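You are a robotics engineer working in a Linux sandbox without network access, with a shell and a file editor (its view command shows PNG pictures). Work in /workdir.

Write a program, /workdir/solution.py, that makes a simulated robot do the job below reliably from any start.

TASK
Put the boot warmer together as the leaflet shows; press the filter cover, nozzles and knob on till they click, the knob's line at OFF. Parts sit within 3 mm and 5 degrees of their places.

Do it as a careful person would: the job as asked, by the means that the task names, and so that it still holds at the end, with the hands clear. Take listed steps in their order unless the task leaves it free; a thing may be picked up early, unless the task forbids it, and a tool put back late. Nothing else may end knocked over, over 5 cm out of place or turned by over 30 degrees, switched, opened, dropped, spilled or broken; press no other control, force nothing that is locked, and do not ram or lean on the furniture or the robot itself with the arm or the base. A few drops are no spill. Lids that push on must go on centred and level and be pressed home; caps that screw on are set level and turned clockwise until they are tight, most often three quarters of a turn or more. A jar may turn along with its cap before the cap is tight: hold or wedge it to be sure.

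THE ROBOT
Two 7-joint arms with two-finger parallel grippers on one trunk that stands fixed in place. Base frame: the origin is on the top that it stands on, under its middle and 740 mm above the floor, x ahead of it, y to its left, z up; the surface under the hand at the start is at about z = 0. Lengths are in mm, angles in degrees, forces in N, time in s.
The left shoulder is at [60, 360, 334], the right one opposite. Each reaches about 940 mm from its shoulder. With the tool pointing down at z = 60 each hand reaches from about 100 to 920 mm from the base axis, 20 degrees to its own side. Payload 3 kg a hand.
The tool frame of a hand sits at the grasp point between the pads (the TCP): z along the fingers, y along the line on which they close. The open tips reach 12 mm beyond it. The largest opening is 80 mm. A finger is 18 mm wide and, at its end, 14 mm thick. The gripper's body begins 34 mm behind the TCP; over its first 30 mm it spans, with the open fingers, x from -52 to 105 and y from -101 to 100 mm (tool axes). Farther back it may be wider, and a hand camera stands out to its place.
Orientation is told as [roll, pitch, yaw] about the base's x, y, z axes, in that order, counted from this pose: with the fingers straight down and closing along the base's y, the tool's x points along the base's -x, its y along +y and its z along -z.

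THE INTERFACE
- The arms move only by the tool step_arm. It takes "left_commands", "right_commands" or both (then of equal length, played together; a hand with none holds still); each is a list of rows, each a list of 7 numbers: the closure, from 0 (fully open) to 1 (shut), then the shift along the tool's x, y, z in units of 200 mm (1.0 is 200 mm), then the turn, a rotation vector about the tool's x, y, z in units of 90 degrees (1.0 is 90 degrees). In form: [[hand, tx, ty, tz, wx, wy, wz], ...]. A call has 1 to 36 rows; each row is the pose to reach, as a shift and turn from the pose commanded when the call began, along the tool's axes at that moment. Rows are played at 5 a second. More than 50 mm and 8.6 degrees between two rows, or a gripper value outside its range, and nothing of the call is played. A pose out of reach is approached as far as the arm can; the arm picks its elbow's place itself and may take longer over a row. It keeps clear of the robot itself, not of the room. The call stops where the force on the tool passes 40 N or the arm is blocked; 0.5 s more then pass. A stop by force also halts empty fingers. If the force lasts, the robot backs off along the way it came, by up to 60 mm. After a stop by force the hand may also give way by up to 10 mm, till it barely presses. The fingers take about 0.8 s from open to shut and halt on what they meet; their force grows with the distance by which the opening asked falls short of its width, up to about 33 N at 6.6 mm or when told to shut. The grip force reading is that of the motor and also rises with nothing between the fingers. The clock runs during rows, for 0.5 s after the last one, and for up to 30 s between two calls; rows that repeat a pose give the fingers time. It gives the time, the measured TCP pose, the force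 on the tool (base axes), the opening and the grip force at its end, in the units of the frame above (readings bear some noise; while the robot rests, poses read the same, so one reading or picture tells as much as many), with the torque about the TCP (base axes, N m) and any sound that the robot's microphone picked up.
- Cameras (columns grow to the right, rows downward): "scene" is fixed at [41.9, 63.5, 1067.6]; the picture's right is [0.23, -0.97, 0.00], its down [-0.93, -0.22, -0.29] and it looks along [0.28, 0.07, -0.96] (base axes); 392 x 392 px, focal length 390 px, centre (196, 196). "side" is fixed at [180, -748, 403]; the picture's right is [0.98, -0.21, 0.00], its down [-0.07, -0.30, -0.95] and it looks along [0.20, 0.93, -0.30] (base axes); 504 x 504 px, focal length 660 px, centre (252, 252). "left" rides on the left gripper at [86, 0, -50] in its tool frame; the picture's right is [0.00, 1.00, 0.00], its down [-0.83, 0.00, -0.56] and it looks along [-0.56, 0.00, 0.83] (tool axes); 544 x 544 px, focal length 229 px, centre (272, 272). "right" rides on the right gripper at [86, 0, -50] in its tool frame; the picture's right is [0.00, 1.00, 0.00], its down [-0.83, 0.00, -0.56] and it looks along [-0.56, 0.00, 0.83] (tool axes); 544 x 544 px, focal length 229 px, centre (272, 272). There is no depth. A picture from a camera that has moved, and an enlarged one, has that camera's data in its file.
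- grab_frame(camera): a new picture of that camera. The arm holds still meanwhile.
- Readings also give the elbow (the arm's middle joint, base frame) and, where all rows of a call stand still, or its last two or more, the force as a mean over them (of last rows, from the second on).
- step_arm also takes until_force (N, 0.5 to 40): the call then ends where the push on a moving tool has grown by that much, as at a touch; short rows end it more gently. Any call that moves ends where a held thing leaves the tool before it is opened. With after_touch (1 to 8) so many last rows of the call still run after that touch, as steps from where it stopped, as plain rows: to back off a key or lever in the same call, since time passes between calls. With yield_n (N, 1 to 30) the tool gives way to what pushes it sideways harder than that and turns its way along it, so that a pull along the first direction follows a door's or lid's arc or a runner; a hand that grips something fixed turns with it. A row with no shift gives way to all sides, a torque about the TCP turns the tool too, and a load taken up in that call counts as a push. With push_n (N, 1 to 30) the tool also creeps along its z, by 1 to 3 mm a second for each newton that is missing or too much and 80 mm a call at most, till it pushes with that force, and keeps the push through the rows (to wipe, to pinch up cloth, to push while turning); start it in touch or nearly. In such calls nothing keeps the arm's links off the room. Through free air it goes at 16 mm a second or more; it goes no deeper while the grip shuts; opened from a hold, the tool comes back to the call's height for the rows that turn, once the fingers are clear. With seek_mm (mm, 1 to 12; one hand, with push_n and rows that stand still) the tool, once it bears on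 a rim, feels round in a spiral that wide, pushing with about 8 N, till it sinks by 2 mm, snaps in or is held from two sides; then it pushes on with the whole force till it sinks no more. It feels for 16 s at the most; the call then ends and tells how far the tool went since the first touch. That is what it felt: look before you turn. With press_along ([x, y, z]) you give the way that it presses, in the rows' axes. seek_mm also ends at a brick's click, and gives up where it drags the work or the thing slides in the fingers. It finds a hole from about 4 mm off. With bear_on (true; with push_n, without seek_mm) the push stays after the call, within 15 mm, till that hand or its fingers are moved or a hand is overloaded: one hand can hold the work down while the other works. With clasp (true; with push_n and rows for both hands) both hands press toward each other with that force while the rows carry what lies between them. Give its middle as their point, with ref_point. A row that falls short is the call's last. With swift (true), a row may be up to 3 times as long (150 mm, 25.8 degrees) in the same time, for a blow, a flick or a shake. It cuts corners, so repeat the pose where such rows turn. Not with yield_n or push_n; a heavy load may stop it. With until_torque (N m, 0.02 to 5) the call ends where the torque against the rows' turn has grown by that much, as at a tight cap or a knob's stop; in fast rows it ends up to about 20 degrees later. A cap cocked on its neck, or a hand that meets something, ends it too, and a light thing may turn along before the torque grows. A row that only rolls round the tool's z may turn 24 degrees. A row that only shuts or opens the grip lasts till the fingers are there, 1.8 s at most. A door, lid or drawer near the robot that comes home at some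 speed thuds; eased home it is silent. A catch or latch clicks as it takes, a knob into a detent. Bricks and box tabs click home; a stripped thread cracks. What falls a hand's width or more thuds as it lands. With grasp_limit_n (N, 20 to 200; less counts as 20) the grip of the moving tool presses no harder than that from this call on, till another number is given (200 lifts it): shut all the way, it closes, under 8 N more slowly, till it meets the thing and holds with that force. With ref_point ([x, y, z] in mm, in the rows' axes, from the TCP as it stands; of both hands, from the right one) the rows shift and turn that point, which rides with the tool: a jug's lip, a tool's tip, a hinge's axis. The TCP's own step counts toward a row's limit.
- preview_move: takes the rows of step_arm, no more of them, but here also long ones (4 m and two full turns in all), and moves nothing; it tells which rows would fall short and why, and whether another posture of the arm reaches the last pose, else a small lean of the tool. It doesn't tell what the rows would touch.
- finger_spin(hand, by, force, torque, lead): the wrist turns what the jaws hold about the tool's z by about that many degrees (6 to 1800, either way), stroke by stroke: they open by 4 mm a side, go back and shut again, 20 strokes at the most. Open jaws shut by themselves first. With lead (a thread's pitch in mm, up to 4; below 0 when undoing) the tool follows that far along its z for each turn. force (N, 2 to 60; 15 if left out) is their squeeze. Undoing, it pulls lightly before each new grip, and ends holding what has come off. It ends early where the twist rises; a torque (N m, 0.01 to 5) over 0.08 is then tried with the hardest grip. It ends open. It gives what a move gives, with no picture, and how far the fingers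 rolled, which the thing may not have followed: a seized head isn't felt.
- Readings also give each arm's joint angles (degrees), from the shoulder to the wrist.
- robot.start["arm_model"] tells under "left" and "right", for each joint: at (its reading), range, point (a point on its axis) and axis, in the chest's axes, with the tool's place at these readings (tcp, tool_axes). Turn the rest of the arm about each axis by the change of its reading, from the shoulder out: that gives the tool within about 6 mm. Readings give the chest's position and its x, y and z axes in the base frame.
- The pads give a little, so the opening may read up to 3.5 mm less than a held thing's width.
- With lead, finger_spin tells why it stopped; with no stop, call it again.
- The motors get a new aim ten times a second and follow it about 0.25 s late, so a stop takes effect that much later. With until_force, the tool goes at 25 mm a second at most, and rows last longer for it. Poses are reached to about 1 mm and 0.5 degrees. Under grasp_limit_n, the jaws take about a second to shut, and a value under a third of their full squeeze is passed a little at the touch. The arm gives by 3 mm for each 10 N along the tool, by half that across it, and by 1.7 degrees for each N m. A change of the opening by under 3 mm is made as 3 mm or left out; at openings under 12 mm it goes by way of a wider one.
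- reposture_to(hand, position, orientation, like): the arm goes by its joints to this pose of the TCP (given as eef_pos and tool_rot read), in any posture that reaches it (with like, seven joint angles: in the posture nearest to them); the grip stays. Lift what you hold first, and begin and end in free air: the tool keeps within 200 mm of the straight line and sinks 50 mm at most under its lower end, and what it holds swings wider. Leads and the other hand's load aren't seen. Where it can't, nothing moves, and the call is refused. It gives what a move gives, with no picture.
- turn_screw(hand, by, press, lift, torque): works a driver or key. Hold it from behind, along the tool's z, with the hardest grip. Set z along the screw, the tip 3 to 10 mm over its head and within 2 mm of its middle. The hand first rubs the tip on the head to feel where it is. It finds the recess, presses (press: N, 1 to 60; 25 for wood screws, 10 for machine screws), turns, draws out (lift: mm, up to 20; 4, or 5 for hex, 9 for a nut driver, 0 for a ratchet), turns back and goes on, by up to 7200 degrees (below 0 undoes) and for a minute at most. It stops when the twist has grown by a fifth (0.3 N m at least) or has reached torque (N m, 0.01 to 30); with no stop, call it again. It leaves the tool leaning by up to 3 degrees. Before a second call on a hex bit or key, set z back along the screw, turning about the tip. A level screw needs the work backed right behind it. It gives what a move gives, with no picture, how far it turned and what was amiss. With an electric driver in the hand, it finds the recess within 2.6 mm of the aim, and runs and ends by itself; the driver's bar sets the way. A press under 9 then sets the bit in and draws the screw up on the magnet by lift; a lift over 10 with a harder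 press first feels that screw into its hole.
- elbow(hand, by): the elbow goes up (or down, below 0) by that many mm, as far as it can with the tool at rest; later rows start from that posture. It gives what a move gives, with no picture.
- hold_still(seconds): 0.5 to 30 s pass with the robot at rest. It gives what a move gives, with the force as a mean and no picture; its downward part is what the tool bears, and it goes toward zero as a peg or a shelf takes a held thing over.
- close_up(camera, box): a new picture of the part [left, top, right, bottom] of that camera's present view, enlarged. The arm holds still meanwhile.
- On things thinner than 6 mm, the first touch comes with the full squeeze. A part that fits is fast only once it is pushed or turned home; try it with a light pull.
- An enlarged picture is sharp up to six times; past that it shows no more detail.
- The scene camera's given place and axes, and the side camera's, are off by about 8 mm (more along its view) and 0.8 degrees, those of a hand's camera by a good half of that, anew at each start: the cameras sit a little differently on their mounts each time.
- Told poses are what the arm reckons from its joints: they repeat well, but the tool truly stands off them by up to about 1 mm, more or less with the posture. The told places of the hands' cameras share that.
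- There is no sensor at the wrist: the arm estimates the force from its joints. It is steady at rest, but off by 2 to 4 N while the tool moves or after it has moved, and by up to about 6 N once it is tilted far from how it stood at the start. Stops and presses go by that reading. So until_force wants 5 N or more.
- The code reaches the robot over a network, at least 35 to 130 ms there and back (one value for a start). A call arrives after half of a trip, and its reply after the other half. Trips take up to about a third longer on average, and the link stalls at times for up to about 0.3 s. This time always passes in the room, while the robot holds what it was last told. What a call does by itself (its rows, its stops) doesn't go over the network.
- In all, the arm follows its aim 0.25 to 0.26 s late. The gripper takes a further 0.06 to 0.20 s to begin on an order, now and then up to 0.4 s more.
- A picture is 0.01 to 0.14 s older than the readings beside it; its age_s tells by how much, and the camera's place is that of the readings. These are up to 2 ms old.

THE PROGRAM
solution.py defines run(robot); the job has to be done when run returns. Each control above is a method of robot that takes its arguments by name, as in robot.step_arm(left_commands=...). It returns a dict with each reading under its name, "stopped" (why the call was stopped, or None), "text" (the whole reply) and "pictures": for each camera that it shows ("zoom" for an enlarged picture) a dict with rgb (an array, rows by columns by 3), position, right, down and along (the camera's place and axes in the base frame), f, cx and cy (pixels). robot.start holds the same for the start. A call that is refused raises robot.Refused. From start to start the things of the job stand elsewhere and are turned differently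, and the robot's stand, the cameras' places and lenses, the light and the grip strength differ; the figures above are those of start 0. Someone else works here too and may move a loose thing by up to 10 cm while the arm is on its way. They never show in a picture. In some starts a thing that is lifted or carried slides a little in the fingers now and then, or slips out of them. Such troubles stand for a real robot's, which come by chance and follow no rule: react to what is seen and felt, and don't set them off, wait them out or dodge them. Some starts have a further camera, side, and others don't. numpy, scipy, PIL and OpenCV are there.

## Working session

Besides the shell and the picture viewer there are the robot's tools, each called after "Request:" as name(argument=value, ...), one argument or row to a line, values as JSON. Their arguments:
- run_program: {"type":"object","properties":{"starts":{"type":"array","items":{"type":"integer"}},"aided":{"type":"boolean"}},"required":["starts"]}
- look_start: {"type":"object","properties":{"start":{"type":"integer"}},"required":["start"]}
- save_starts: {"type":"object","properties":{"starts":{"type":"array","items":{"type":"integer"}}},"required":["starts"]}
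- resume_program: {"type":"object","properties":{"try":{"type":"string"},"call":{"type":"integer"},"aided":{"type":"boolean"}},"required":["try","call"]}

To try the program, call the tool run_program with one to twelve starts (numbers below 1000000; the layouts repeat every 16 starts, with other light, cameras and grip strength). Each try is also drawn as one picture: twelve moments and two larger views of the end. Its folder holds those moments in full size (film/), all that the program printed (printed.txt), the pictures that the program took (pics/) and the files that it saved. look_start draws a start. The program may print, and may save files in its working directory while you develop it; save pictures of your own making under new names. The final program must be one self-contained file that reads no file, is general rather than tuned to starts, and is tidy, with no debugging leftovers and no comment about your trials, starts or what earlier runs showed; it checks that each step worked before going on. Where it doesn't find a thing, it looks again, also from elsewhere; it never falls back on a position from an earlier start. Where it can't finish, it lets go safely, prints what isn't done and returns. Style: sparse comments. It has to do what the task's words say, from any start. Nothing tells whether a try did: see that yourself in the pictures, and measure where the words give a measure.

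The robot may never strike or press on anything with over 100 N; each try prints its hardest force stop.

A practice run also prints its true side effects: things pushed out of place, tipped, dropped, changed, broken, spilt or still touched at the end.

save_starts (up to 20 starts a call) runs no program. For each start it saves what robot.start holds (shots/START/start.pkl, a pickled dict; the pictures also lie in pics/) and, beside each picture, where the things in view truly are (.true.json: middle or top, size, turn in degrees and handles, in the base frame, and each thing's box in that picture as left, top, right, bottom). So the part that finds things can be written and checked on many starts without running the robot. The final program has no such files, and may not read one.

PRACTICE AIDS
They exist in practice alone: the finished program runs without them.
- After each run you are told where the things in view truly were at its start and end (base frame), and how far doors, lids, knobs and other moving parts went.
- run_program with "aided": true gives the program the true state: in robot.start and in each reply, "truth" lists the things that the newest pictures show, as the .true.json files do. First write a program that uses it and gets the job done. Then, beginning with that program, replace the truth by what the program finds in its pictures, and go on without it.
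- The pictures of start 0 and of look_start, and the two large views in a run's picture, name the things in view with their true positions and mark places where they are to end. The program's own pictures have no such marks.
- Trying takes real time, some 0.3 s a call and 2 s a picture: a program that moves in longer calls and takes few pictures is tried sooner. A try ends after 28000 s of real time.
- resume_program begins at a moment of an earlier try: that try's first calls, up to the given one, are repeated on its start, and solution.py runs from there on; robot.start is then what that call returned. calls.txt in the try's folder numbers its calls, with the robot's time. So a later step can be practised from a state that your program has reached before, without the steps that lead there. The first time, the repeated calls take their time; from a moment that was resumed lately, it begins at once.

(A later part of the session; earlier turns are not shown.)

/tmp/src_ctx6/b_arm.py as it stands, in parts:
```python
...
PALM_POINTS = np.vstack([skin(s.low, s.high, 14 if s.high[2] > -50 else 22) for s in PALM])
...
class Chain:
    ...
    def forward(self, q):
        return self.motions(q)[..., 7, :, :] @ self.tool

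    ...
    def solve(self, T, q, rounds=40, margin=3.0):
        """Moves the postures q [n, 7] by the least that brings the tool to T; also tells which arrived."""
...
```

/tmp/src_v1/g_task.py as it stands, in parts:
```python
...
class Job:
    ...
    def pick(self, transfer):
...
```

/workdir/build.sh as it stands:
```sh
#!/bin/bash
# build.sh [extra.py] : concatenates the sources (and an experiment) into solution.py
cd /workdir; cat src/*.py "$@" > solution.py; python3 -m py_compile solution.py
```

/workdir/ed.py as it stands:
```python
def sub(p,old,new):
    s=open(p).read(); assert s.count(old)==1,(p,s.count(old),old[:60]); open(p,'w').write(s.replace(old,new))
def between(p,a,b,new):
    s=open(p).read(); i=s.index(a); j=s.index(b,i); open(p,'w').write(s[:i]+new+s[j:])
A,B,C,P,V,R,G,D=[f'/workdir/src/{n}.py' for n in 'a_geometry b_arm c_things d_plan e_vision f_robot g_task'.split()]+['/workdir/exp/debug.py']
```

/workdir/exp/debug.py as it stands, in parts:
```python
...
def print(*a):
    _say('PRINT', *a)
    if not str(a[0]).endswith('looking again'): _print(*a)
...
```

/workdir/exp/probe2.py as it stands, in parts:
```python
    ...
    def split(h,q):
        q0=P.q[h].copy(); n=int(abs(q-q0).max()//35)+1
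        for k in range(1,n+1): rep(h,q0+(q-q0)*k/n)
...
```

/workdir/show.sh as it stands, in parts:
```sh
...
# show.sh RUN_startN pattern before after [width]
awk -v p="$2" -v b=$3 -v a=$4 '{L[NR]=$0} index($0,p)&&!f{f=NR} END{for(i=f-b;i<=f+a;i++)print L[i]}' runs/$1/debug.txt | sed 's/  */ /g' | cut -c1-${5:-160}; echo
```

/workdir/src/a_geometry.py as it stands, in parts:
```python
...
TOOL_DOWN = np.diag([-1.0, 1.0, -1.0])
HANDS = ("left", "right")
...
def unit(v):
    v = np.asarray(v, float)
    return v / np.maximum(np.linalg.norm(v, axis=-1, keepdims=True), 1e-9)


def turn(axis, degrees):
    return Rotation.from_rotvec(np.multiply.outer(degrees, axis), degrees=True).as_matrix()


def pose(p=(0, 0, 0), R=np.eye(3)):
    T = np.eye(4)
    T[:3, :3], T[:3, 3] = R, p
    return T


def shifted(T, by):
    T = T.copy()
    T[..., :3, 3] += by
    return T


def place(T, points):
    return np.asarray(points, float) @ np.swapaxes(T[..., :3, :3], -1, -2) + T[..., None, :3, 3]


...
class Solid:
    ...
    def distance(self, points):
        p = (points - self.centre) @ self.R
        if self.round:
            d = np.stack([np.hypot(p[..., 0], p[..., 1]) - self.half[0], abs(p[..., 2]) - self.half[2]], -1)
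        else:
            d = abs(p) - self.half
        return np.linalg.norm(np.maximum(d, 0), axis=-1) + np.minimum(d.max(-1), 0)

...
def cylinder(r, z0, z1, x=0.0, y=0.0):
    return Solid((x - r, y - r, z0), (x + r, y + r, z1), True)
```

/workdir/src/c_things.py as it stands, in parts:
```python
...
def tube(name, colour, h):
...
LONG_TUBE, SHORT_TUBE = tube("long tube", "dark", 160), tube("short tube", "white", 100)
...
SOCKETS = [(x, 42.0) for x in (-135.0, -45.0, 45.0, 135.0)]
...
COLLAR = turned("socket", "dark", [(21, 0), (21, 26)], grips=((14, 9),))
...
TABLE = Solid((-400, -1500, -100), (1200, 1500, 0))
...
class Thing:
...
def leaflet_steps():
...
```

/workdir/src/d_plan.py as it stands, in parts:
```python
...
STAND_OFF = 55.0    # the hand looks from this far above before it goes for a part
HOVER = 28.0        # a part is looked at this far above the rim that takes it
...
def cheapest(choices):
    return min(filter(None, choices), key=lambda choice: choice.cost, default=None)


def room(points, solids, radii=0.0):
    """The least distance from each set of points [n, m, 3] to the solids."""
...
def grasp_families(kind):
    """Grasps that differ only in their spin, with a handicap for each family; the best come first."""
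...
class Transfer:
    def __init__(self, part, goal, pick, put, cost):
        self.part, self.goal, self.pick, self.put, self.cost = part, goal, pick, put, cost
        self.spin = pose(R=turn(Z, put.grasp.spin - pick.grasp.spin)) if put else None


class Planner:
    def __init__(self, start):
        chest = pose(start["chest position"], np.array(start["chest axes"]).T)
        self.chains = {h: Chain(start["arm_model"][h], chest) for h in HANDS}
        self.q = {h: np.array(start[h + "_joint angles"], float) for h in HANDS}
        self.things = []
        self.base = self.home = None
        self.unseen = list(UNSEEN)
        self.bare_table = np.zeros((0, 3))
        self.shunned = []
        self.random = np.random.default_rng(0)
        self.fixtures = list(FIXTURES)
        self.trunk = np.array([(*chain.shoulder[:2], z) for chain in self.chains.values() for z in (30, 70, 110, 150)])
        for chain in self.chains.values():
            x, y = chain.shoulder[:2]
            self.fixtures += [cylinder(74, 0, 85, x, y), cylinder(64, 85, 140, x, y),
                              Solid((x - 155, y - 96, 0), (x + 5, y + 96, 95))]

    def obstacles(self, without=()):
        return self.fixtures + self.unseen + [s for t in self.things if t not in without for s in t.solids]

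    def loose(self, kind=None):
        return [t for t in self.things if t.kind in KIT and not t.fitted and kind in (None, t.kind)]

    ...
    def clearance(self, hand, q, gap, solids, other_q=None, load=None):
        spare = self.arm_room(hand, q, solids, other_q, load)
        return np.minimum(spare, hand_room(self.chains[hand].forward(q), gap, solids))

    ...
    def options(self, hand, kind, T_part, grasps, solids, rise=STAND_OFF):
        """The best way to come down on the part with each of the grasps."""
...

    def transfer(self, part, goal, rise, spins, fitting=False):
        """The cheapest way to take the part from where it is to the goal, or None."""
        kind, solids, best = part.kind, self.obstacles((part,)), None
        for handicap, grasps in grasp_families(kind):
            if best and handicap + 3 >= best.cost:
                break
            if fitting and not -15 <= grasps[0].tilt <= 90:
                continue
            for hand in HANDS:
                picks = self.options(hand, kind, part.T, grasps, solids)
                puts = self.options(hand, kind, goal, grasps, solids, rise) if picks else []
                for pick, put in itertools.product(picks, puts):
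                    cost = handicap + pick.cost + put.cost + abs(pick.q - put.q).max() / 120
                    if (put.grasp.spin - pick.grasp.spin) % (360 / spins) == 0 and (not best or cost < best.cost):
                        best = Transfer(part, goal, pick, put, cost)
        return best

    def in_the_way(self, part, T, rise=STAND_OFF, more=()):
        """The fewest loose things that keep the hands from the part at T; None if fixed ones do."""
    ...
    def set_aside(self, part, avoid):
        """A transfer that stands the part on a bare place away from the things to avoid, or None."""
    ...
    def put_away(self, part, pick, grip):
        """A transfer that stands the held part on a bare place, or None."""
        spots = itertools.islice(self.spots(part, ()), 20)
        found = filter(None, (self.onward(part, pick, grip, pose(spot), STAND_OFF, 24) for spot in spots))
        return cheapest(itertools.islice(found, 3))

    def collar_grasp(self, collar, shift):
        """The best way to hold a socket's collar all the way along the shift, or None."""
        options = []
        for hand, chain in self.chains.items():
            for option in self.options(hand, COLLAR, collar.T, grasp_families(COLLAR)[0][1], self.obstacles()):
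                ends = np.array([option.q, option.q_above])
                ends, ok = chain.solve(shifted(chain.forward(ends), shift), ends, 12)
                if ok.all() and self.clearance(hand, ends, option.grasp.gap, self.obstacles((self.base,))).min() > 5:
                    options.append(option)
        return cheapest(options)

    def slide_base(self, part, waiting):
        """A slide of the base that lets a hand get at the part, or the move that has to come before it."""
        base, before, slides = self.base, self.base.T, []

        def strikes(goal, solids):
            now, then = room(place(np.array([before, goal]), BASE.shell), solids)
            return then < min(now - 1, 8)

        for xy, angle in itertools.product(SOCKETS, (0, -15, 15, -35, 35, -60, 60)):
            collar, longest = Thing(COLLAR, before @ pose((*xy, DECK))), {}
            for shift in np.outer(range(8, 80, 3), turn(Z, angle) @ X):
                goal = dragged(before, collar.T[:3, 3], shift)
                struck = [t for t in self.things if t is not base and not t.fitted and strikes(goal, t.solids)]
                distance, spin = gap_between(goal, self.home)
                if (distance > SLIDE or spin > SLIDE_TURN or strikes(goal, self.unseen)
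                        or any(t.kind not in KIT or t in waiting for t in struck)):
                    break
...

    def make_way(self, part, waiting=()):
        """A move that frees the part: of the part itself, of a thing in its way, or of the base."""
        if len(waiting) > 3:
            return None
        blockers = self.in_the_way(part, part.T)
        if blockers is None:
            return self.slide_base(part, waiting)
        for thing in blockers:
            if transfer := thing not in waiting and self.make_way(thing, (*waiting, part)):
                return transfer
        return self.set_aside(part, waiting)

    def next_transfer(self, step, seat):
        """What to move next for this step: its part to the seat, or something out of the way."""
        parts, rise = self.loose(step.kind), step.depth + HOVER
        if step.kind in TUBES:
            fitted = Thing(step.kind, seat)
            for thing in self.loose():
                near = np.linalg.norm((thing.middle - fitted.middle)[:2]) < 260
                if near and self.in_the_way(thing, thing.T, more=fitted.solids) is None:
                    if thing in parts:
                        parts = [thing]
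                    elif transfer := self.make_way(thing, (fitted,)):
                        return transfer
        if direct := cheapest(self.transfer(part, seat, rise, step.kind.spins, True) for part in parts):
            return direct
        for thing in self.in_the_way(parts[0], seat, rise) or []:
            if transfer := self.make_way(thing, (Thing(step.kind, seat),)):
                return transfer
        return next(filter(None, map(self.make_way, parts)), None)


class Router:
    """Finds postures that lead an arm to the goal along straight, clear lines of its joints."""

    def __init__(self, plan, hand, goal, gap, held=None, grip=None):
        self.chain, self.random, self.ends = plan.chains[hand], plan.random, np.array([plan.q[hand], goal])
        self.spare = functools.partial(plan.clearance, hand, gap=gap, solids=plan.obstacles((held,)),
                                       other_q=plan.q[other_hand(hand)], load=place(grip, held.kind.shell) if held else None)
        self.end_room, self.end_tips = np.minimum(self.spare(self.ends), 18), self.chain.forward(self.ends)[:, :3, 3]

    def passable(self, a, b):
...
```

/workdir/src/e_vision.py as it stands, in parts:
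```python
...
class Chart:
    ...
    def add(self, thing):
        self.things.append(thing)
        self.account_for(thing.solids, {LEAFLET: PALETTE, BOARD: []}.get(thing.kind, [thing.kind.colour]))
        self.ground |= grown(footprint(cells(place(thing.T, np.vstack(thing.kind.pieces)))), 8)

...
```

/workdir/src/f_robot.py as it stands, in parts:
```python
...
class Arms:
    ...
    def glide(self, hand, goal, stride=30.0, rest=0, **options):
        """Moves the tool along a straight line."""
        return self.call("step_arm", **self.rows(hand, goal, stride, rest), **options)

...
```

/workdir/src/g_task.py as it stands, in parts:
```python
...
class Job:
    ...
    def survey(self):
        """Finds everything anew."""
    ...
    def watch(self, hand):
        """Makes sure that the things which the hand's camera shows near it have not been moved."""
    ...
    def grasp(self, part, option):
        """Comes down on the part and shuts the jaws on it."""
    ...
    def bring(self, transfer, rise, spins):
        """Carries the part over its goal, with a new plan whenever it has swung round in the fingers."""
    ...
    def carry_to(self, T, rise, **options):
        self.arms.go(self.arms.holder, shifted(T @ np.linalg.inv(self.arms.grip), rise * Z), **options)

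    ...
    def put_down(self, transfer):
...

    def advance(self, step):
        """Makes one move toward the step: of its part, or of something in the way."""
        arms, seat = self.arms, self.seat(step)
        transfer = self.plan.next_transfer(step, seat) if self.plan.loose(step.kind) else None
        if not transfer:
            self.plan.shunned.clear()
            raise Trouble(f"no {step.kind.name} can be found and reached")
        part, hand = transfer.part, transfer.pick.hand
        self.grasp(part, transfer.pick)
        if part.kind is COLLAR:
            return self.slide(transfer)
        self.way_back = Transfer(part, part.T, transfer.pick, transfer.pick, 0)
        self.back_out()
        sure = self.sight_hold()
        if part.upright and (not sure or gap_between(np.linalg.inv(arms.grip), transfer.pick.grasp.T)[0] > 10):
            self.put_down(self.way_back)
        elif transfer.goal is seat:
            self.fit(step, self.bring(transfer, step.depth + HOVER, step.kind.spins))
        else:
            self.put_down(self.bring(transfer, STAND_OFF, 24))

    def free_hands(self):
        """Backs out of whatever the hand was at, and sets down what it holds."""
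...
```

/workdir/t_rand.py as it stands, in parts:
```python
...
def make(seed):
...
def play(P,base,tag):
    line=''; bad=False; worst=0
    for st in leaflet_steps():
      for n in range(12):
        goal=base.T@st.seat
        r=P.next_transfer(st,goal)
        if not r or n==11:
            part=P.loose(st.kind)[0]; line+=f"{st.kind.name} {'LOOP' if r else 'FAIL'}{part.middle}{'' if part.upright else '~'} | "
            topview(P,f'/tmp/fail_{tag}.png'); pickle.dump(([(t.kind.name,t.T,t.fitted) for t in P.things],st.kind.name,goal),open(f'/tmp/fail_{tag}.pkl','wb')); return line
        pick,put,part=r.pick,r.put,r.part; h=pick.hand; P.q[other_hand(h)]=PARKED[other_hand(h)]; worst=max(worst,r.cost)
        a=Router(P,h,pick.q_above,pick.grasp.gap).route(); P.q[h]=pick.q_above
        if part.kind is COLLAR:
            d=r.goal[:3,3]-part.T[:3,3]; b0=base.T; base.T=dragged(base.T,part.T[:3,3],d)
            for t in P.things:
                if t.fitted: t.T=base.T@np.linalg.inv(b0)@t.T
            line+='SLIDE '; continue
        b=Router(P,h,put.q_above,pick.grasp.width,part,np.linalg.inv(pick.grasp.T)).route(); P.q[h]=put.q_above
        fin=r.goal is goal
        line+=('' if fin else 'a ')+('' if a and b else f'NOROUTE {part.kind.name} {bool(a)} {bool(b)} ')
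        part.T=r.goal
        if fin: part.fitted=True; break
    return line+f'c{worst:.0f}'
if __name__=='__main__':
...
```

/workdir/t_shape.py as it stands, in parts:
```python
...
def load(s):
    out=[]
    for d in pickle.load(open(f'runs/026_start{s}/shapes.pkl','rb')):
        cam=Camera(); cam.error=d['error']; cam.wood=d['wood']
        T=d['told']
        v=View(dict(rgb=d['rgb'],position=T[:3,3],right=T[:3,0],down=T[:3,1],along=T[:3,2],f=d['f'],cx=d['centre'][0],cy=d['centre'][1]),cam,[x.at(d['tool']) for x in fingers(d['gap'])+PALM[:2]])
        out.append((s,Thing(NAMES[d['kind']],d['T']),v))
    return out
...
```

View /tmp/t.png

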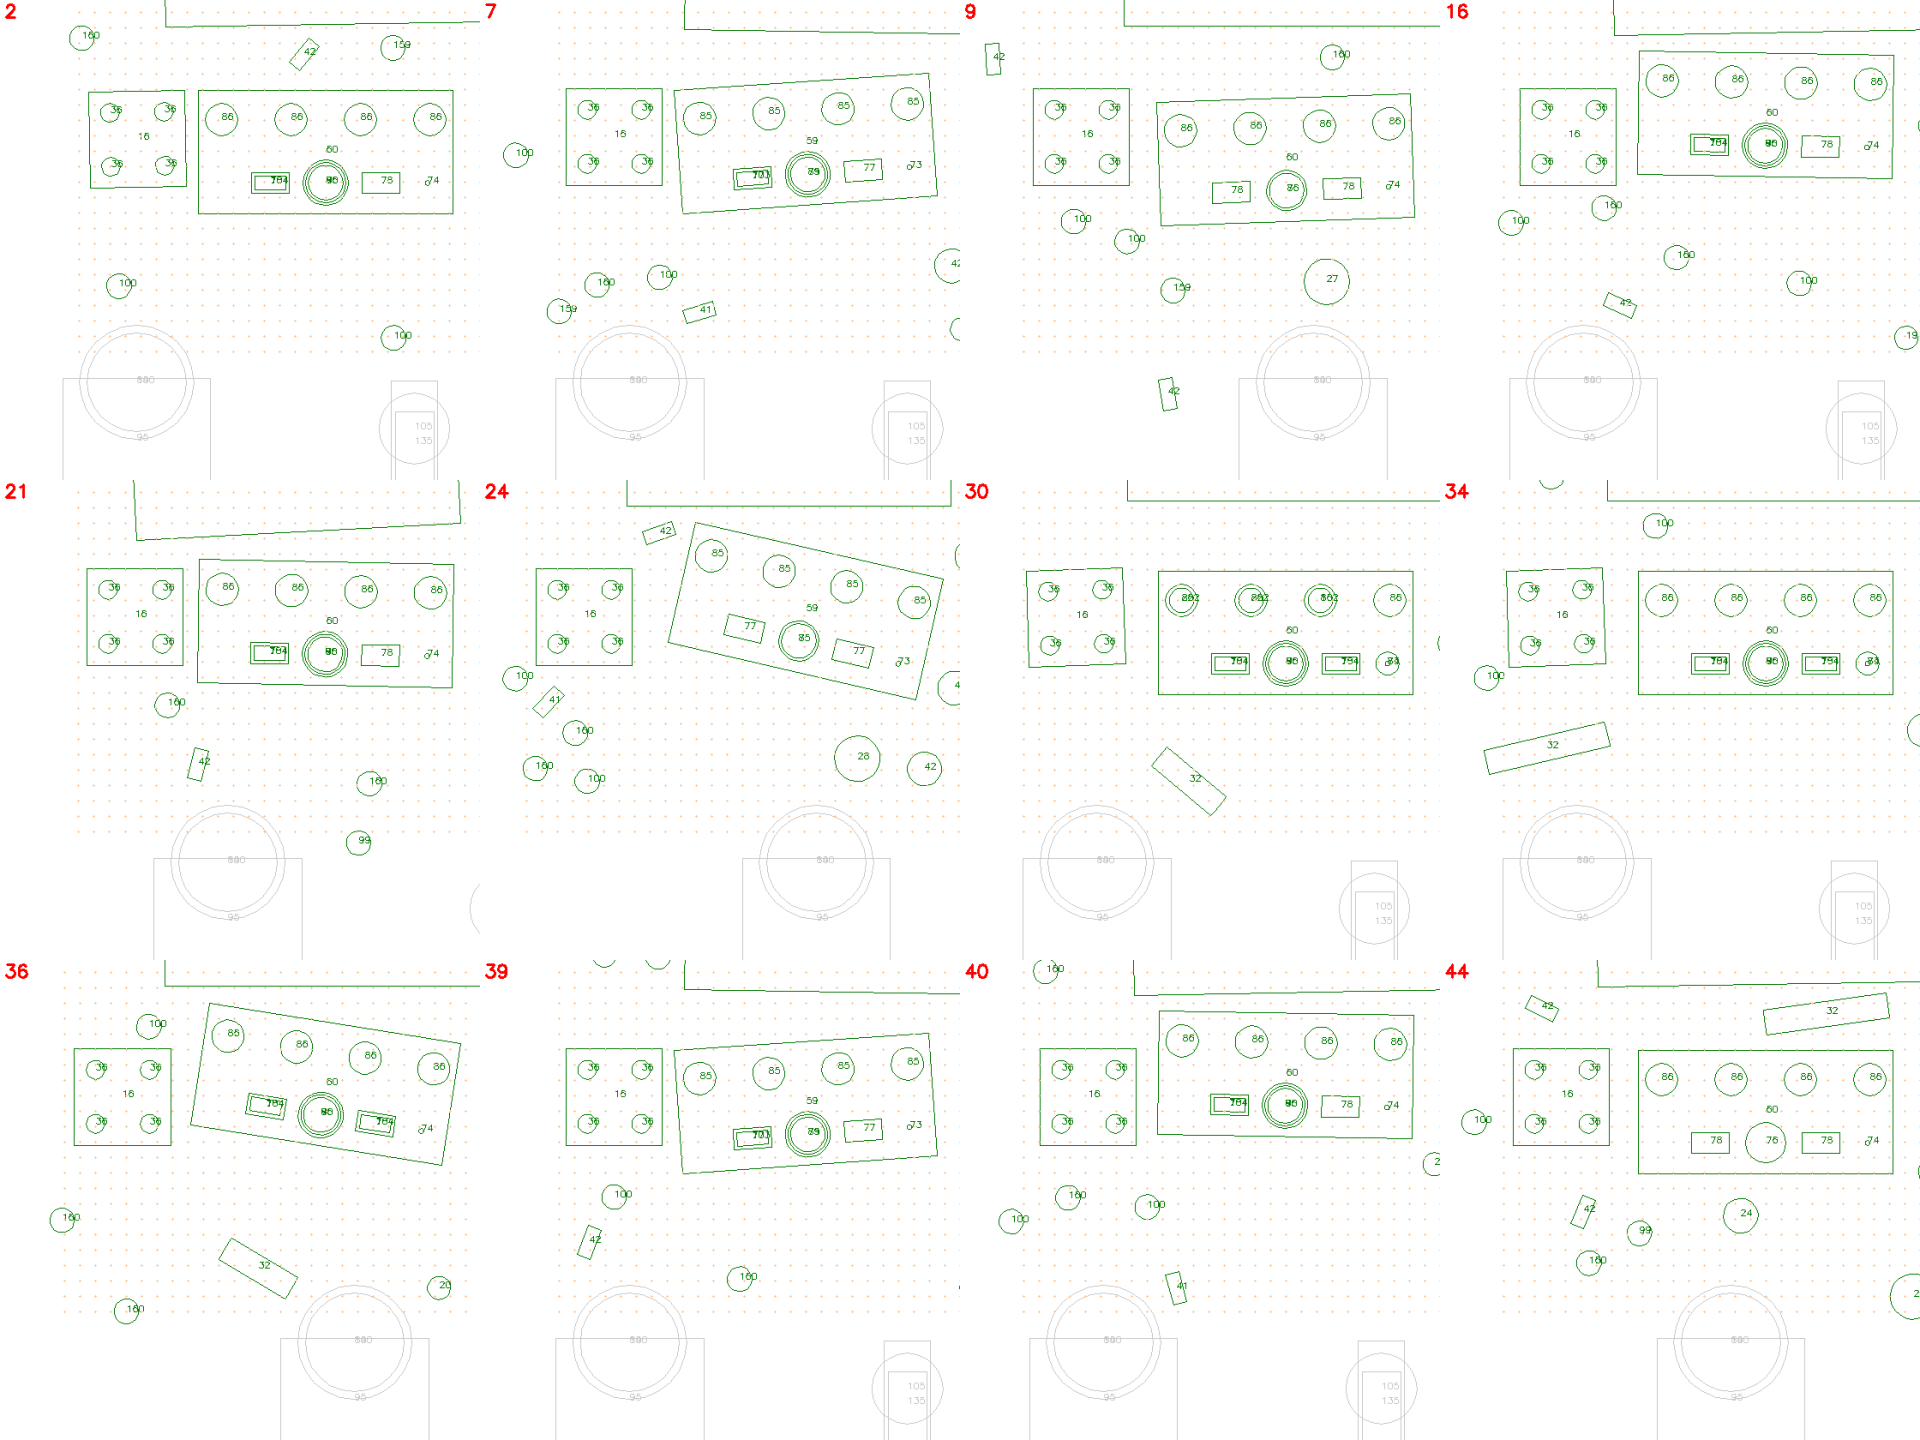

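```bash
cd /workdir && export OMP_NUM_THREADS=1
python3 - <<'E'
from ed import *
sub(P,'''        self.spin = pose(R=turn(Z, put.grasp.spin - pick.grasp.spin)) if put else None
''','''        self.spin = pose(R=turn(Z, put.grasp.spin - pick.grasp.spin)) if put else None
        self.stroke = None      # of a tube that serves as a rake: the part that it pushes on from the goal, and how far
''')
between(P,'    def collar_grasp(','    def slide_base','''    def glides(self, option, shift, solids):
        """Whether the hand can go on along the shift, and rise at its end."""
        chain, q = self.chains[option.hand], np.array([option.q, option.q_above])
        for _ in range(4):
            q, ok = chain.solve(shifted(chain.forward(q), shift / 4), q, 12)
            if not ok.all() or self.clearance(option.hand, q, option.grasp.gap, solids).min() < 3:
                return False
        return True

    def collar_grasp(self, collar, shift):
        """The best way to hold a socket's collar all the way along the shift, or None."""
        grasps, solids = grasp_families(COLLAR)[0][1], self.obstacles((self.base,))
        return cheapest(option for hand in HANDS for option in self.options(hand, COLLAR, collar.T, grasps, self.obstacles())
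                        if self.glides(option, shift, solids))

''')
sub(P,'''        for xy, angle in itertools.product(SOCKETS, (0, -15, 15, -35, 35, -60, 60)):''','''        for xy, angle in itertools.product(SOCKETS, (0, -15, 15, -35, 35, -60, 60, 180, -150, 150)):''')
sub(P,'''    def make_way(self''','''    def openness(self, points):
        """How much room an upright hand has at each of the points, on average over its turns."""
        T = np.array([pose(point, turn(Z, spin) @ TOOL_DOWN) for point in points for spin in range(0, 360, 30)])
        solids = self.obstacles(self.loose()) + [cylinder(118, 0, 250, *chain.shoulder[:2]) for chain in self.chains.values()]
        return np.minimum(room(place(T, PALM_POINTS), solids), 15).reshape(len(points), -1).mean(1)

    def rake(self, part, waiting):
        """A stroke with a tube that pushes the part into the open, or the move that has to come before it."""
        tools = [t for t in self.loose(LONG_TUBE) + self.loose(SHORT_TUBE) if t.upright and t is not part]
        tools = [t for t in tools if self.in_the_way(t, t.T) == []][:2]
        shifts = np.array([length * turn(Z, angle) @ X for length in (0, 35, 70, 105, 140) for angle in range(0, 360, 15)])
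        gains = self.openness(part.middle + shifts) - 0.03 * np.linalg.norm(shifts, axis=1)
        strokes, blocked = [], []
        for shift in shifts[np.argsort(-gains)[:(gains > gains[0] + 1).sum()]]:
            behind = part.middle - np.outer(range(20, 130), unit(shift))
            foot = behind[(part.solids[0].distance(behind) > 23).argmax()] * (1, 1, 0) + 4 * Z
            lane = np.linspace(0 * shift, shift + 7 * unit(shift), 9)[:, None]
            pushed, pusher = place(part.T, part.kind.shell) + lane, SHORT_TUBE.shell + foot + lane

            def strikes(solids):
                spare = room(pushed, solids)
                return spare.min() < min(spare[0] - 1, 12) or room(pusher, solids).min() < 6

            if not strikes([solid for solid in self.obstacles(self.loose()) if solid is not TABLE]):
                strokes.append((shift + 7 * unit(shift), foot, [t for t in self.loose() if t is not part and strikes(t.solids)]))
        for (shift, foot, struck), tool in itertools.product(strokes[:8], tools):
            blocked += [t for t in struck if t is not tool]
            transfer = set(struck) <= {tool} and self.transfer(tool, pose(foot), STAND_OFF, 24)
            if transfer and self.glides(transfer.put, shift, self.obstacles((tool,))):
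                transfer.stroke = part, shift
                return transfer
        for shift, foot, struck in strokes[:2]:
            blocked += tools and self.in_the_way(tools[0], pose(foot)) or []
        moves = (self.make_way(thing, (*waiting, part)) for thing in dict.fromkeys(blocked) if thing not in (*waiting, part))
        return next(filter(None, moves), None)

    def make_way(self''')
sub(P,'''        """A move that frees the part: of the part itself, of a thing in its way, or of the base."""''','''        """A move that frees the part: of the part itself, of a thing in its way, of the base, or of a rake."""''')
sub(P,'''            return self.slide_base(part, waiting)
''','''            return self.slide_base(part, waiting) or self.rake(part, waiting)
''')
sub(P,'''        return self.set_aside(part, waiting)
''','''        return self.set_aside(part, waiting) or self.rake(part, waiting)
''')
sub(G,'''    def advance(self''','''    def rake(self, transfer, part, shift):
        """Pushes the part along the table with the foot of the held tube, and looks where it has got to."""
        arms, hand = self.arms, self.arms.holder
        self.watch(hand)
        self.way_out = hand, STAND_OFF, transfer.pick.grasp.gap
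        self.carry_to(transfer.goal @ transfer.spin, 0, stride=5, until_force=10)
        part.T = shifted(part.T, shift)
        arms.glide(hand, shifted(arms.tool(hand), shift), 3, 2, until_force=12)
        arms.glide(hand, shifted(arms.tool(hand), -8 * unit(shift)), 8)
        self.free_hands()
        self.survey()

    def advance(self''')
sub(G,'''        else:
            self.put_down(self.bring(transfer, STAND_OFF, 24))
''','''        elif transfer.stroke:
            self.rake(self.bring(transfer, STAND_OFF, 24), *transfer.stroke)
        else:
            self.put_down(self.bring(transfer, STAND_OFF, 24))
''')
sub('t_rand.py','''        fin=r.goal is goal
''','''        fin=r.goal is goal
        if r.stroke:
            t,d=r.stroke; t.T=shifted(t.T,d-7*unit(d)); P.q[h]=put.q_above; line+=f'RAKE {t.kind.name.split()[-1][:4]}{d[:2].round()} c{r.cost:.0f} '+('' if a and b else 'NOROUTE ')
            r=P.put_away(part,pick,np.linalg.inv(pick.grasp.T)); part.T=r.goal; continue
''')
E
(python3 t_rand.py 2 9 21 30 36 40 > /tmp/a0 2>&1 & python3 t_rand.py 7 16 24 34 39 44 > /tmp/a1 2>&1; wait); sort -n /tmp/a0 /tmp/a1
```

```text
Still running in the background as job /tmp/bash_jobs.1000/5ab533c07583 (pid 8226).
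```

```bash
sleep 100; sort -n /tmp/a0 /tmp/a1
```

```text
2 SLIDE c19 46
7 a RAKE cart[ -38. -142.] c28 c28 172
9 RAKE cove[  38. -142.] c20 c22 71
16 a charcoal cartridge FAIL[159.4 313.   21. ] |  318
21 RAKE cart[ 74. 127.] c23 a c23 95
24 SLIDE a SLIDE SLIDE c28 73
30 RAKE tube[  -0. -112.] c16 c22 82
34 RAKE tube[ 29. 108.] c18 c36 54
36 SLIDE a SLIDE a a RAKE knob[ -38. -142.] c25 SLIDE a c26 159
```

```bash
sleep 200; sort -n /tmp/a0 /tmp/a1 | tail -4; cd /workdir; export OMP_NUM_THREADS=1; cat > /tmp/f16.py <<'E'
import sys; sys.path.insert(0,'/workdir')
from t_rand import *
def failed(s):
    P,base=make(s); th,kind,goal=pickle.load(open(f'/tmp/fail_{s}.pkl','rb'))
    for t,(k,T,f) in zip(P.things,th): t.T,t.fitted=T,f
    return P,[st for st in leaflet_steps() if st.kind.name==kind][0],goal
if __name__=='__main__':
    P,st,goal=failed(int(sys.argv[1])); part=P.loose(st.kind)[0]
    print([(t.kind.name,t.middle) for t in P.loose()])
    for xy in eval(sys.argv[2]):
        t0=time.time(); print(xy,P.in_the_way(Thing(LONG_TUBE,pose((*xy,4))),pose((*xy,4))),round(time.time()-t0,1))
E
python3 /tmp/f16.py 16 "[(170,355),(180,350),(140,270),(125,285)]"
```

```text
36 SLIDE a SLIDE a a RAKE knob[ -38. -142.] c25 SLIDE a c26 159
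39 RAKE cart[79. 79.] c24 c24 78
40 a charcoal cartridge FAIL[129.9 265.9  21. ] |  246
44 RAKE tube[  -0. -112.] c9 a SLIDE c40 62
[('charcoal cartridge', array([159.4, 313. ,  21. ])), ('timer knob', array([117.7, -58.1,  10. ])), ('long tube', array([221.6, 239.6,  80. ])), ('long tube', array([285.6, 333.5,  80. ])), ('short tube', array([188.2,  80.6,  50. ])), ('short tube', array([580., 464.,  50.])), ('nozzle', array([ 490.6, -197.8,   21. ])), ('nozzle', array([ 373. , -206.7,   21. ])), ('nozzle', array([392.7, -96.5,  21. ])), ('nozzle', array([ 279.6, -259.1,   21. ]))]
(170, 355) [<dev.Thing object at 0x7f558f9fda90>, <dev.Thing object at 0x7f558f9fe930>] 5.1
(180, 350) [<dev.Thing object at 0x7f558f9fe930>] 5.4
(140, 270) [] 1.8
(125, 285) None 4.1
```

```bash
cd /workdir && export OMP_NUM_THREADS=1 && python3 - <<'E'
from ed import *
between(P,'    def rake(self','    def next_transfer','''    def strokes(self, part):
        """Pushes that bring the part into the open, the best first: their shift, their start, and what they would strike."""
        shifts = np.array([[length * turn(Z, angle) @ X for length in (35, 70, 105, 140)] for angle in range(0, 360, 15)])
        gains = np.array([self.openness(part.middle + row) for row in shifts]) - 0.03 * np.linalg.norm(shifts, axis=2)
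        fixed, done = [solid for solid in self.obstacles(self.loose()) if solid is not TABLE], set()
        for index in np.argsort(-gains, axis=None)[:(gains > self.openness([part.middle]) + 1).sum()]:
            direction, length = np.unravel_index(index, gains.shape)
            way = unit(shifts[direction, length])
            shift, behind = shifts[direction, length] + 7 * way, part.middle - np.outer(range(20, 130), way)
            foot = behind[(part.solids[0].distance(behind) > 23).argmax()] * (1, 1, 0) + 4 * Z
            lane = np.linspace(0 * shift, shift, 9)[:, None]
            pushed, pusher = place(part.T, part.kind.shell) + lane, SHORT_TUBE.shell + foot + lane

            def strikes(solids):
                spare = room(pushed, solids)
                return spare.min() < min(spare[0] - 1, 12) or room(pusher, solids).min() < 6

            if direction not in done and not strikes(fixed) and np.linalg.norm(self.trunk - foot, axis=1).min() > 110:
                done.add(direction)
                yield shift, pose(foot), [thing for thing in self.loose() if thing is not part and strikes(thing.solids)]

    def rake(self, part, waiting):
        """A stroke with a tube that pushes the part into the open, or the move that has to come before it."""
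        tubes = [t for t in self.loose(LONG_TUBE) + self.loose(SHORT_TUBE) if t.upright and t is not part]
        tool = next((tube for tube in tubes if self.in_the_way(tube, tube.T) == []), None)
        blockers = []
        for shift, start, struck in itertools.islice(self.strokes(part), 8 if tool else 0):
            struck = [thing for thing in struck if thing is not tool]
            transfer = not struck and self.transfer(tool, start, STAND_OFF, 24)
            if transfer and self.glides(transfer.put, shift, self.obstacles((tool,))):
                transfer.stroke = part, shift
                return transfer
            if not blockers and (near := self.in_the_way(tool, start)) is not None:
                blockers = struck + near
        return self.clear_away(blockers, (*waiting, part))

    def clear_away(self, things, waiting):
        return next(filter(None, (self.make_way(thing, waiting) for thing in things)), None)

    def make_way(self, part, waiting=()):
        """A move that frees the part: of the part itself, of a thing in its way, of the base, or of a rake."""
        if len(waiting) > 3 or part in waiting or part in self.stuck:
            return None
        blockers = self.in_the_way(part, part.T)
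        if blockers is None:
            transfer = self.slide_base(part, waiting)
        else:
            transfer = self.clear_away(blockers, (*waiting, part)) or self.set_aside(part, waiting)
        transfer = transfer or self.rake(part, waiting)
        if not transfer:
            self.stuck.append(part)
        return transfer

''')
sub(P,'''        self.shunned = []
''','''        self.shunned = []       # hands and poses of grasps that have gone wrong
        self.stuck = []         # things for which the present search has found no move
''')
sub(P,'''        parts, rise = self.loose(step.kind), step.depth + HOVER
''','''        parts, rise, self.stuck = self.loose(step.kind), step.depth + HOVER, []
''')
between(P,'''        if direct := cheapest(''','''
class Router''','''        return (cheapest(self.transfer(part, seat, rise, step.kind.spins, True) for part in parts)
                or self.clear_away(self.in_the_way(parts[0], seat, rise) or [], (Thing(step.kind, seat),))
                or self.clear_away(parts, ()))

''')
E
(python3 t_rand.py 16 9 21 30  > /tmp/a0 2>&1 & python3 t_rand.py 40 7 34 39 > /tmp/a1 2>&1; wait); sort -n /tmp/a0 /tmp/a1
```

```text
7 a RAKE cart[ -38. -142.] c28 c28 95
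9 RAKE cove[  38. -142.] c20 c22 56
16 a a charcoal cartridge FAIL[159.4 313.   21. ] |  165
21 RAKE cart[ 74. 127.] c23 a c23 71
30 RAKE tube[  -0. -112.] c16 c22 66
34 RAKE tube[41. 11.] c22 a c44 57
39 RAKE cart[79. 79.] c24 c24 64
40 a charcoal cartridge FAIL[129.9 265.9  21. ] |  148
```

```bash
cd /workdir && export OMP_NUM_THREADS=1 && cat > /tmp/f2.py <<'E'
import sys; sys.path.insert(0,'/tmp')
from f16 import *
P,st,goal=failed(int(sys.argv[1])); part=P.loose(st.kind)[0]
tool=P.loose(LONG_TUBE)[0]
for shift,start,struck in P.strokes(part):
    t=P.transfer(tool,start,STAND_OFF,24)
    print(shift,start[:3,3],[t.kind.name for t in struck],t and (t.pick.hand,t.put.grasp.tilt,round(t.cost),P.glides(t.put,shift,P.obstacles((tool,)))))
E
python3 /tmp/f2.py 16 > /tmp/a0 & python3 /tmp/f2.py 40 > /tmp/a1; wait; cat /tmp/a0; echo; cat /tmp/a1
```

```text
[ -38. -142.    0.] [170.8 355.5   4. ] [] ('left', 60, 23, False)
[ 73.5 127.3   0. ] [137.4 274.9   4. ] [] ('right', -30, 19, False)
[ -73.5 -127.3    0. ] [181.4 351.1   4. ] [] ('right', -30, 16, False)
[ 38. 142.   0.] [148.  270.5   4. ] [] ('right', -15, 11, False)
[-103.9 -103.9    0. ] [191.2 344.8   4. ] [] ('right', -15, 12, False)

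[ -73.5 -127.3    0. ] [151.4 303.1   4. ] [] ('left', 75, 24, False)
[142.  38.   0.] [ 87.4 254.5   4. ] [] ('left', 60, 23, False)
[-103.9 -103.9    0. ] [161.8 297.7   4. ] [] ('right', 45, 16, False)
[127.3  73.5   0. ] [ 91.  243.4   4. ] [] ('left', 60, 20, False)
[-127.3  -73.5    0. ] [168.9 288.4   4. ] [] ('right', -15, 12, False)
[103.9 103.9   0. ] [ 98.1 234.1   4. ] ['long tube'] ('right', -30, 17, False)
[ 73.5 127.3   0. ] [108.4 228.6   4. ] ['long tube'] ('right', -15, 12, False)
```

```bash
cd /workdir && export OMP_NUM_THREADS=1 && python3 - <<'E'
from ed import *
sub(P,'''    def transfer(self, part, goal, rise, spins, fitting=False):
        """The cheapest way to take the part from where it is to the goal, or None."""''','''    def transfer(self, part, goal, rise, spins, fitting=False, shift=None):
        """The cheapest way to take the part from where it is to the goal, and on by the shift; None if there is none."""''')
sub(P,'''                for pick, put in itertools.product(picks, puts):
''','''                puts = [put for put in puts if shift is None or self.glides(put, shift, solids)]
                for pick, put in itertools.product(picks, puts):
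''')
sub(P,'''            transfer = not struck and self.transfer(tool, start, STAND_OFF, 24)
            if transfer and self.glides(transfer.put, shift, self.obstacles((tool,))):
''','''            if transfer := not struck and self.transfer(tool, start, STAND_OFF, 24, shift=shift):
''')
sub(P,'- 0.03 * np.linalg.norm(shifts, axis=2)','- 0.06 * np.linalg.norm(shifts, axis=2)')
E
(python3 t_rand.py 16 9 21 30  > /tmp/a0 2>&1 & python3 t_rand.py 40 7 34 39 > /tmp/a1 2>&1; wait); sort -n /tmp/a0 /tmp/a1
```

```text
7 RAKE cart[-127.  -74.] c27 a a c27 81
9 RAKE cove[  38. -142.] c20 c22 54
16 a a charcoal cartridge FAIL[159.4 313.   21. ] |  191
21 RAKE cart[ 74. 127.] c23 a c23 74
30 RAKE tube[  -0. -112.] c16 c22 76
34 RAKE tube[  0. 147.] c12 c23 49
39 RAKE cart[79. 79.] c24 c24 63
40 RAKE cart[-104. -104.] c23 RAKE cart[142. -38.] c23 c23 94
```

```bash
cd /workdir && cat > exp/rake.py <<'E'
Planner.slide_base = lambda *a: None
_steps = leaflet_steps
def leaflet_steps(): return _steps()[:4]
E
./build.sh exp/debug.py exp/rake.py
```

```text
(no output)
```

Request:
run_program(
  starts=[5,9,10,13],
)

```text
start 5: the program ran to its end; ended at 502 s after 323 calls; force stops 0; side effects: none; picture: runs/036_start5/film.png
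truly, at the start (base frame, mm): warmer base middle [363.0, 231.0, 43.0], turned -92.0 degrees; long tube middle [209.0, 497.0, 80.0], turned 28.0 degrees; long tube middle [178.0, 373.0, 80.0], turned 12.0 degrees; short tube middle [481.0, 566.0, 50.0], turned -176.0 degrees; short tube middle [273.0, 434.0, 50.0], turned 2.0 degrees; charcoal cartridge middle [483.0, 369.0, 21.0], turned 112.0 degrees; charcoal cartridge middle [272.0, 536.0, 21.0], turned 16.0 degrees; air filter middle [186.0, 305.0, 12.0], turned 95.0 degrees; nozzle middle [271.0, 11.0, 21.0], turned 176.0 degrees; nozzle middle [244.0, -97.0, 21.0], turned -112.0 degrees; nozzle middle [370.0, -49.0, 21.0], turned -51.0 degrees; nozzle middle [461.0, -63.0, 21.0], turned 44.0 degrees; filter cover middle [151.0, 157.0, 14.0], turned -126.0 degrees; timer knob middle [218.0, 81.0, 10.0], turned -111.0 degrees; leaflet middle [617.0, -515.0, 133.0], turned -90.0 degrees; peg board middle [378.0, 480.0, 18.0], turned -90.0 degrees
truly, at the end (base frame, mm): warmer base middle [363.0, 231.0, 43.0], turned -92.0 degrees; long tube middle [120.0, 560.0, 80.0], turned 87.0 degrees; long tube middle [99.0, -141.0, 80.0], turned 10.0 degrees; short tube middle [481.0, 566.0, 50.0], turned -176.0 degrees; short tube middle [599.0, -119.0, 50.0], turned -90.0 degrees; charcoal cartridge middle [319.0, 161.0, 83.0], turned 88.0 degrees; charcoal cartridge middle [324.0, 305.0, 83.0], turned -92.0 degrees; air filter middle [321.0, 232.0, 74.0], turned 38.0 degrees; nozzle middle [271.0, 11.0, 21.0], turned 176.0 degrees; nozzle middle [244.0, -97.0, 21.0], turned -112.0 degrees; nozzle middle [370.0, -49.0, 21.0], turned -51.0 degrees; nozzle middle [461.0, -63.0, 21.0], turned 44.0 degrees; filter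 cover middle [321.0, 233.0, 76.0], turned -159.0 degrees; timer knob middle [218.0, 81.0, 10.0], turned -111.0 degrees

start 9: the program ran to its end; ended at 866 s after 543 calls; force stops 0; side effects: none; picture: runs/036_start9/film.png
truly, at the start (base frame, mm): warmer base middle [359.0, 315.0, 43.0], turned -90.0 degrees; long tube middle [475.0, 510.0, 80.0], turned -103.0 degrees; long tube middle [188.0, 483.0, 80.0], turned 74.0 degrees; short tube middle [156.0, 591.0, 50.0], turned 18.0 degrees; short tube middle [225.0, 541.0, 16.0], turned 89.0 degrees; charcoal cartridge middle [596.0, 628.0, 21.0], turned 167.0 degrees; charcoal cartridge middle [489.0, 675.0, 21.0], turned -24.0 degrees; air filter middle [217.0, 393.0, 12.0], turned -170.0 degrees; nozzle middle [367.0, 86.0, 21.0], turned -14.0 degrees; nozzle middle [416.0, -23.0, 21.0], turned -176.0 degrees; nozzle middle [459.0, 98.0, 21.0], turned -124.0 degrees; nozzle middle [531.0, 66.0, 21.0], turned -168.0 degrees; filter cover middle [184.0, 258.0, 14.0], turned -123.0 degrees; timer knob middle [157.0, 140.0, 10.0], turned -108.0 degrees; leaflet middle [619.0, 340.0, 133.0], turned -89.0 degrees; small gear middle [358.0, -123.0, 10.0], turned -79.0 degrees
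truly, at the end (base frame, mm): warmer base middle [359.0, 315.0, 43.0], turned -90.0 degrees; long tube middle [241.0, 39.0, 80.0], turned 92.0 degrees; long tube middle [21.0, 642.0, 80.0], turned 119.0 degrees; short tube middle [561.0, -79.0, 50.0], turned 18.0 degrees; short tube middle [161.0, 660.0, 50.0], turned -141.0 degrees; charcoal cartridge middle [318.0, 243.0, 83.0], turned 90.0 degrees; charcoal cartridge middle [317.0, 387.0, 83.0], turned -90.0 degrees; air filter middle [318.0, 316.0, 74.0], turned -168.0 degrees; nozzle middle [367.0, 86.0, 21.0], turned -14.0 degrees; nozzle middle [416.0, -23.0, 21.0], turned -176.0 degrees; nozzle middle [459.0, 98.0, 21.0], turned -124.0 degrees; nozzle middle [531.0, 66.0, 21.0], turned -168.0 degrees; filter cover middle [318.0, 315.0, 76.0], turned -168.0 degrees; timer knob middle [157.0, 140.0, 10.0], turned -108.0 degrees

start 10: the program ran to its end; ended at 612 s after 402 calls; force stops 0; side effects: none; picture: runs/036_start10/film.png
truly, at the start (base frame, mm): warmer base middle [360.0, 315.0, 43.0], turned -90.0 degrees; long tube middle [125.0, 469.0, 80.0], turned 172.0 degrees; long tube middle [162.0, 541.0, 80.0], turned -1.0 degrees; short tube middle [478.0, 373.0, 50.0], turned -28.0 degrees; short tube middle [206.0, 617.0, 50.0], turned 170.0 degrees; charcoal cartridge middle [181.0, 478.0, 21.0], turned -155.0 degrees; charcoal cartridge middle [121.0, 228.0, 21.0], turned 101.0 degrees; air filter middle [207.0, 335.0, 12.0], turned -46.0 degrees; nozzle middle [382.0, 83.0, 21.0], turned 113.0 degrees; nozzle middle [350.0, -22.0, 21.0], turned -51.0 degrees; nozzle middle [455.0, 89.0, 21.0], turned 85.0 degrees; nozzle middle [471.0, 15.0, 21.0], turned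 -153.0 degrees; filter cover middle [214.0, 171.0, 14.0], turned -131.0 degrees; timer knob middle [186.0, 72.0, 10.0], turned 157.0 degrees; small gear middle [358.0, -123.0, 10.0], turned -79.0 degrees; leaflet middle [620.0, 324.0, 133.0], turned -89.0 degrees
truly, at the end (base frame, mm): warmer base middle [360.0, 315.0, 43.0], turned -90.0 degrees; long tube middle [141.0, -80.0, 80.0], turned 97.0 degrees; long tube middle [59.0, 600.0, 80.0], turned 30.0 degrees; short tube middle [478.0, 373.0, 50.0], turned -28.0 degrees; short tube middle [579.0, 660.0, 50.0], turned 140.0 degrees; charcoal cartridge middle [318.0, 244.0, 83.0], turned 90.0 degrees; charcoal cartridge middle [318.0, 387.0, 83.0], turned -90.0 degrees; air filter middle [318.0, 315.0, 74.0], turned -77.0 degrees; nozzle middle [382.0, 83.0, 21.0], turned 113.0 degrees; nozzle middle [350.0, -22.0, 21.0], turned -51.0 degrees; nozzle middle [455.0, 89.0, 21.0], turned 85.0 degrees; nozzle middle [471.0, 15.0, 21.0], turned -153.0 degrees; filter cover middle [318.0, 315.0, 76.0], turned 139.0 degrees; timer knob middle [186.0, 72.0, 10.0], turned 157.0 degrees

start 13: the program ran to its end; ended at 438 s after 297 calls; force stops 0; side effects: none; picture: runs/036_start13/film.png
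truly, at the start (base frame, mm): warmer base middle [360.0, 115.0, 43.0], turned -90.0 degrees; long tube middle [192.0, 251.0, 80.0], turned 106.0 degrees; long tube middle [456.0, 414.0, 80.0], turned 145.0 degrees; short tube middle [245.0, 295.0, 16.0], turned 118.0 degrees; short tube middle [353.0, 478.0, 50.0], turned 97.0 degrees; charcoal cartridge middle [468.0, 317.0, 21.0], turned 82.0 degrees; charcoal cartridge middle [203.0, 347.0, 21.0], turned 152.0 degrees; air filter middle [218.0, 106.0, 12.0], turned 35.0 degrees; nozzle middle [221.0, -81.0, 21.0], turned 36.0 degrees; nozzle middle [283.0, -217.0, 21.0], turned 26.0 degrees; nozzle middle [409.0, -110.0, 21.0], turned -58.0 degrees; nozzle middle [375.0, -191.0, 21.0], turned -116.0 degrees; filter cover middle [181.0, -5.0, 14.0], turned -89.0 degrees; timer knob middle [139.0, -78.0, 10.0], turned -66.0 degrees; leaflet middle [620.0, 114.0, 133.0], turned -89.0 degrees; peg board middle [375.0, 359.0, 18.0], turned -89.0 degrees
truly, at the end (base frame, mm): warmer base middle [359.0, 115.0, 43.0], turned -90.0 degrees; long tube middle [160.0, 60.0, 80.0], turned -179.0 degrees; long tube middle [456.0, 414.0, 80.0], turned 145.0 degrees; short tube middle [245.0, 295.0, 16.0], turned 118.0 degrees; short tube middle [602.0, 459.0, 50.0], turned -172.0 degrees; charcoal cartridge middle [317.0, 186.0, 83.0], turned 90.0 degrees; charcoal cartridge middle [318.0, 43.0, 83.0], turned 90.0 degrees; air filter middle [318.0, 115.0, 74.0], turned 27.0 degrees; nozzle middle [221.0, -81.0, 21.0], turned 36.0 degrees; nozzle middle [283.0, -217.0, 21.0], turned 26.0 degrees; nozzle middle [409.0, -110.0, 21.0], turned -58.0 degrees; nozzle middle [375.0, -191.0, 21.0], turned -116.0 degrees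; filter cover middle [318.0, 115.0, 76.0], turned -103.0 degrees; timer knob middle [139.0, -78.0, 10.0], turned -66.0 degrees
```

```bash
cd /workdir && for s in 5 9 10 13; do echo "-- $s"; grep "==\|TROUBLE\|until_force': 12" runs/036_start$s/debug.txt | sed 's/  */ /g; s/charcoal //g' | cut -c1-125; done
```

```text
-- 5
== #68 air filter long tube [208.8 498.9 80. ] ASIDE [153.8 273.8 4. ] left tilt 60 z 142 cost 18 18 s
 #86 t144.5 step l {'until_force': 12} [210.8 326.4 146.2] F [-3.5 0.7 0.2] gap 31.1 29.1 
== #159 air filter long tube [177.4 374.3 80. ] ASIDE [ 100. -140. 0.] left tilt 60 z 142 cost 21 16 s
== #178 air filter short tube [273.2 436.1 50. ] ASIDE [ 600. -120. 0.] right tilt -15 z 84 cost 7 11 s
== #205 air filter air filter [235.9 357.6 12. ] FIT right tilt 0 z 28 cost 14 1 s
== #234 filter cover filter cover [151. 158.7 14. ] FIT right tilt 0 z 21 cost 5 2 s
== #258 cartridge cartridge [273.3 537.5 21. ] FIT left tilt 30 z 43 cost 16 4 s
== #293 cartridge cartridge [483.8 370.2 21. ] FIT left tilt 15 z 35 cost 19 1 s
-- 9
== #77 air filter long tube [475.4 510.9 80. ] ASIDE [194.4 353.5 4. ] left tilt 60 z 142 cost 17 13 s
 #94 t151.9 step l {'until_force': 12} [218.6 389.1 144.5] F [-0.7 0. 1.1] gap 30.9 43.1 
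== #173 air filter long tube [187.9 483.9 80. ] ASIDE [202.2 502.1 4. ] left tilt 45 z 143 cost 9 12 s
 #188 t303.1 step l {'until_force': 12} [226.4 540.4 146. ] F [-1.1 0.5 0.7] gap 31.1 43.1 
== #270 air filter short tube [155.4 591.9 50. ] ASIDE [560. -80. 0.] left tilt 30 z 84 cost 7 10 s
== #289 air filter short tube [225.6 571.9 16. ] ASIDE [160. 660. 0.] left tilt 75 z 51 cost 25 8 s
== #315 air filter long tube [179.8 -1.4 80. ] ASIDE [245.9 380. 4. ] left tilt 45 z 143 cost 10 12 s
 #336 t567.1 step l {'until_force': 12} [209.6 521.5 146. ] F [-1.5 -0.4 1. ] gap 31.2 42.8 
== #416 air filter air filter [207.1 560.2 12. ] FIT left tilt 30 z 26 cost 15 3 s
== #443 filter cover filter cover [183.8 257.6 14. ] FIT right tilt 30 z 28 cost 21 2 s
== #471 cartridge cartridge [489.5 675.6 21. ] FIT left tilt 30 z 35 cost 16 5 s
== #507 cartridge cartridge [597.9 627.7 21. ] FIT left tilt -15 z 35 cost 17 1 s
-- 10
== #69 air filter long tube [162.4 541.8 80. ] ASIDE [196.3 290.9 4. ] left tilt 45 z 143 cost 12 16 s
 #88 t150.9 step l {'until_force': 12} [227.1 398.9 147.9] F [ 2.4 0.9 -0.3] gap 31.1 29.7 
== #161 air filter long tube [125.3 469.2 80. ] ASIDE [217.8 394.6 4. ] left tilt 60 z 142 cost 20 13 s
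 #179 t299.5 step l {'until_force': 12} [258.2 537.9 146. ] F [1.3 0.7 0.5] gap 31.1 30.1 
== #261 air filter air filter [253.9 577.1 12. ] FIT left tilt 30 z 26 cost 17 2 s
== #291 filter cover filter cover [214.1 169.8 14. ] FIT right tilt 15 z 21 cost 8 3 s
== #320 cartridge cartridge [121.6 228.8 21. ] FIT left tilt 60 z 40 cost 22 3 s
== #356 cartridge short tube [206.4 616.8 50. ] ASIDE [580. 660. 0.] left tilt 15 z 84 cost 4 8 s
== #374 cartridge cartridge [181.7 478.6 21. ] FIT left tilt 37.5 z 43 cost 26 1 s
-- 13
== #67 air filter air filter [219.4 107.3 12. ] FIT right tilt 0 z 28 cost 11 4 s
== #97 filter cover filter cover [180.2 -4.9 14. ] FIT left tilt 0 z 21 cost 8 3 s
== #127 cartridge cartridge [468.4 318.4 21. ] FIT left tilt 22.5 z 43 cost 24 1 s
== #152 cartridge long tube [191.1 251.7 80. ] ASIDE [186.9 318.8 4. ] right tilt 45 z 154 cost 16 15 s
 #172 t259.7 step r {'until_force': 12} [265.5 443.3 157.5] F [ 0.7 1.8 -0.8] gap 31.0 42.7 
== #246 cartridge short tube [352.6 480.3 50. ] ASIDE [600. 460. 0.] left tilt 15 z 84 cost 4 6 s
== #265 cartridge cartridge [266. 472.3 21. ] FIT left tilt 30 z 43 cost 14 3 s
```

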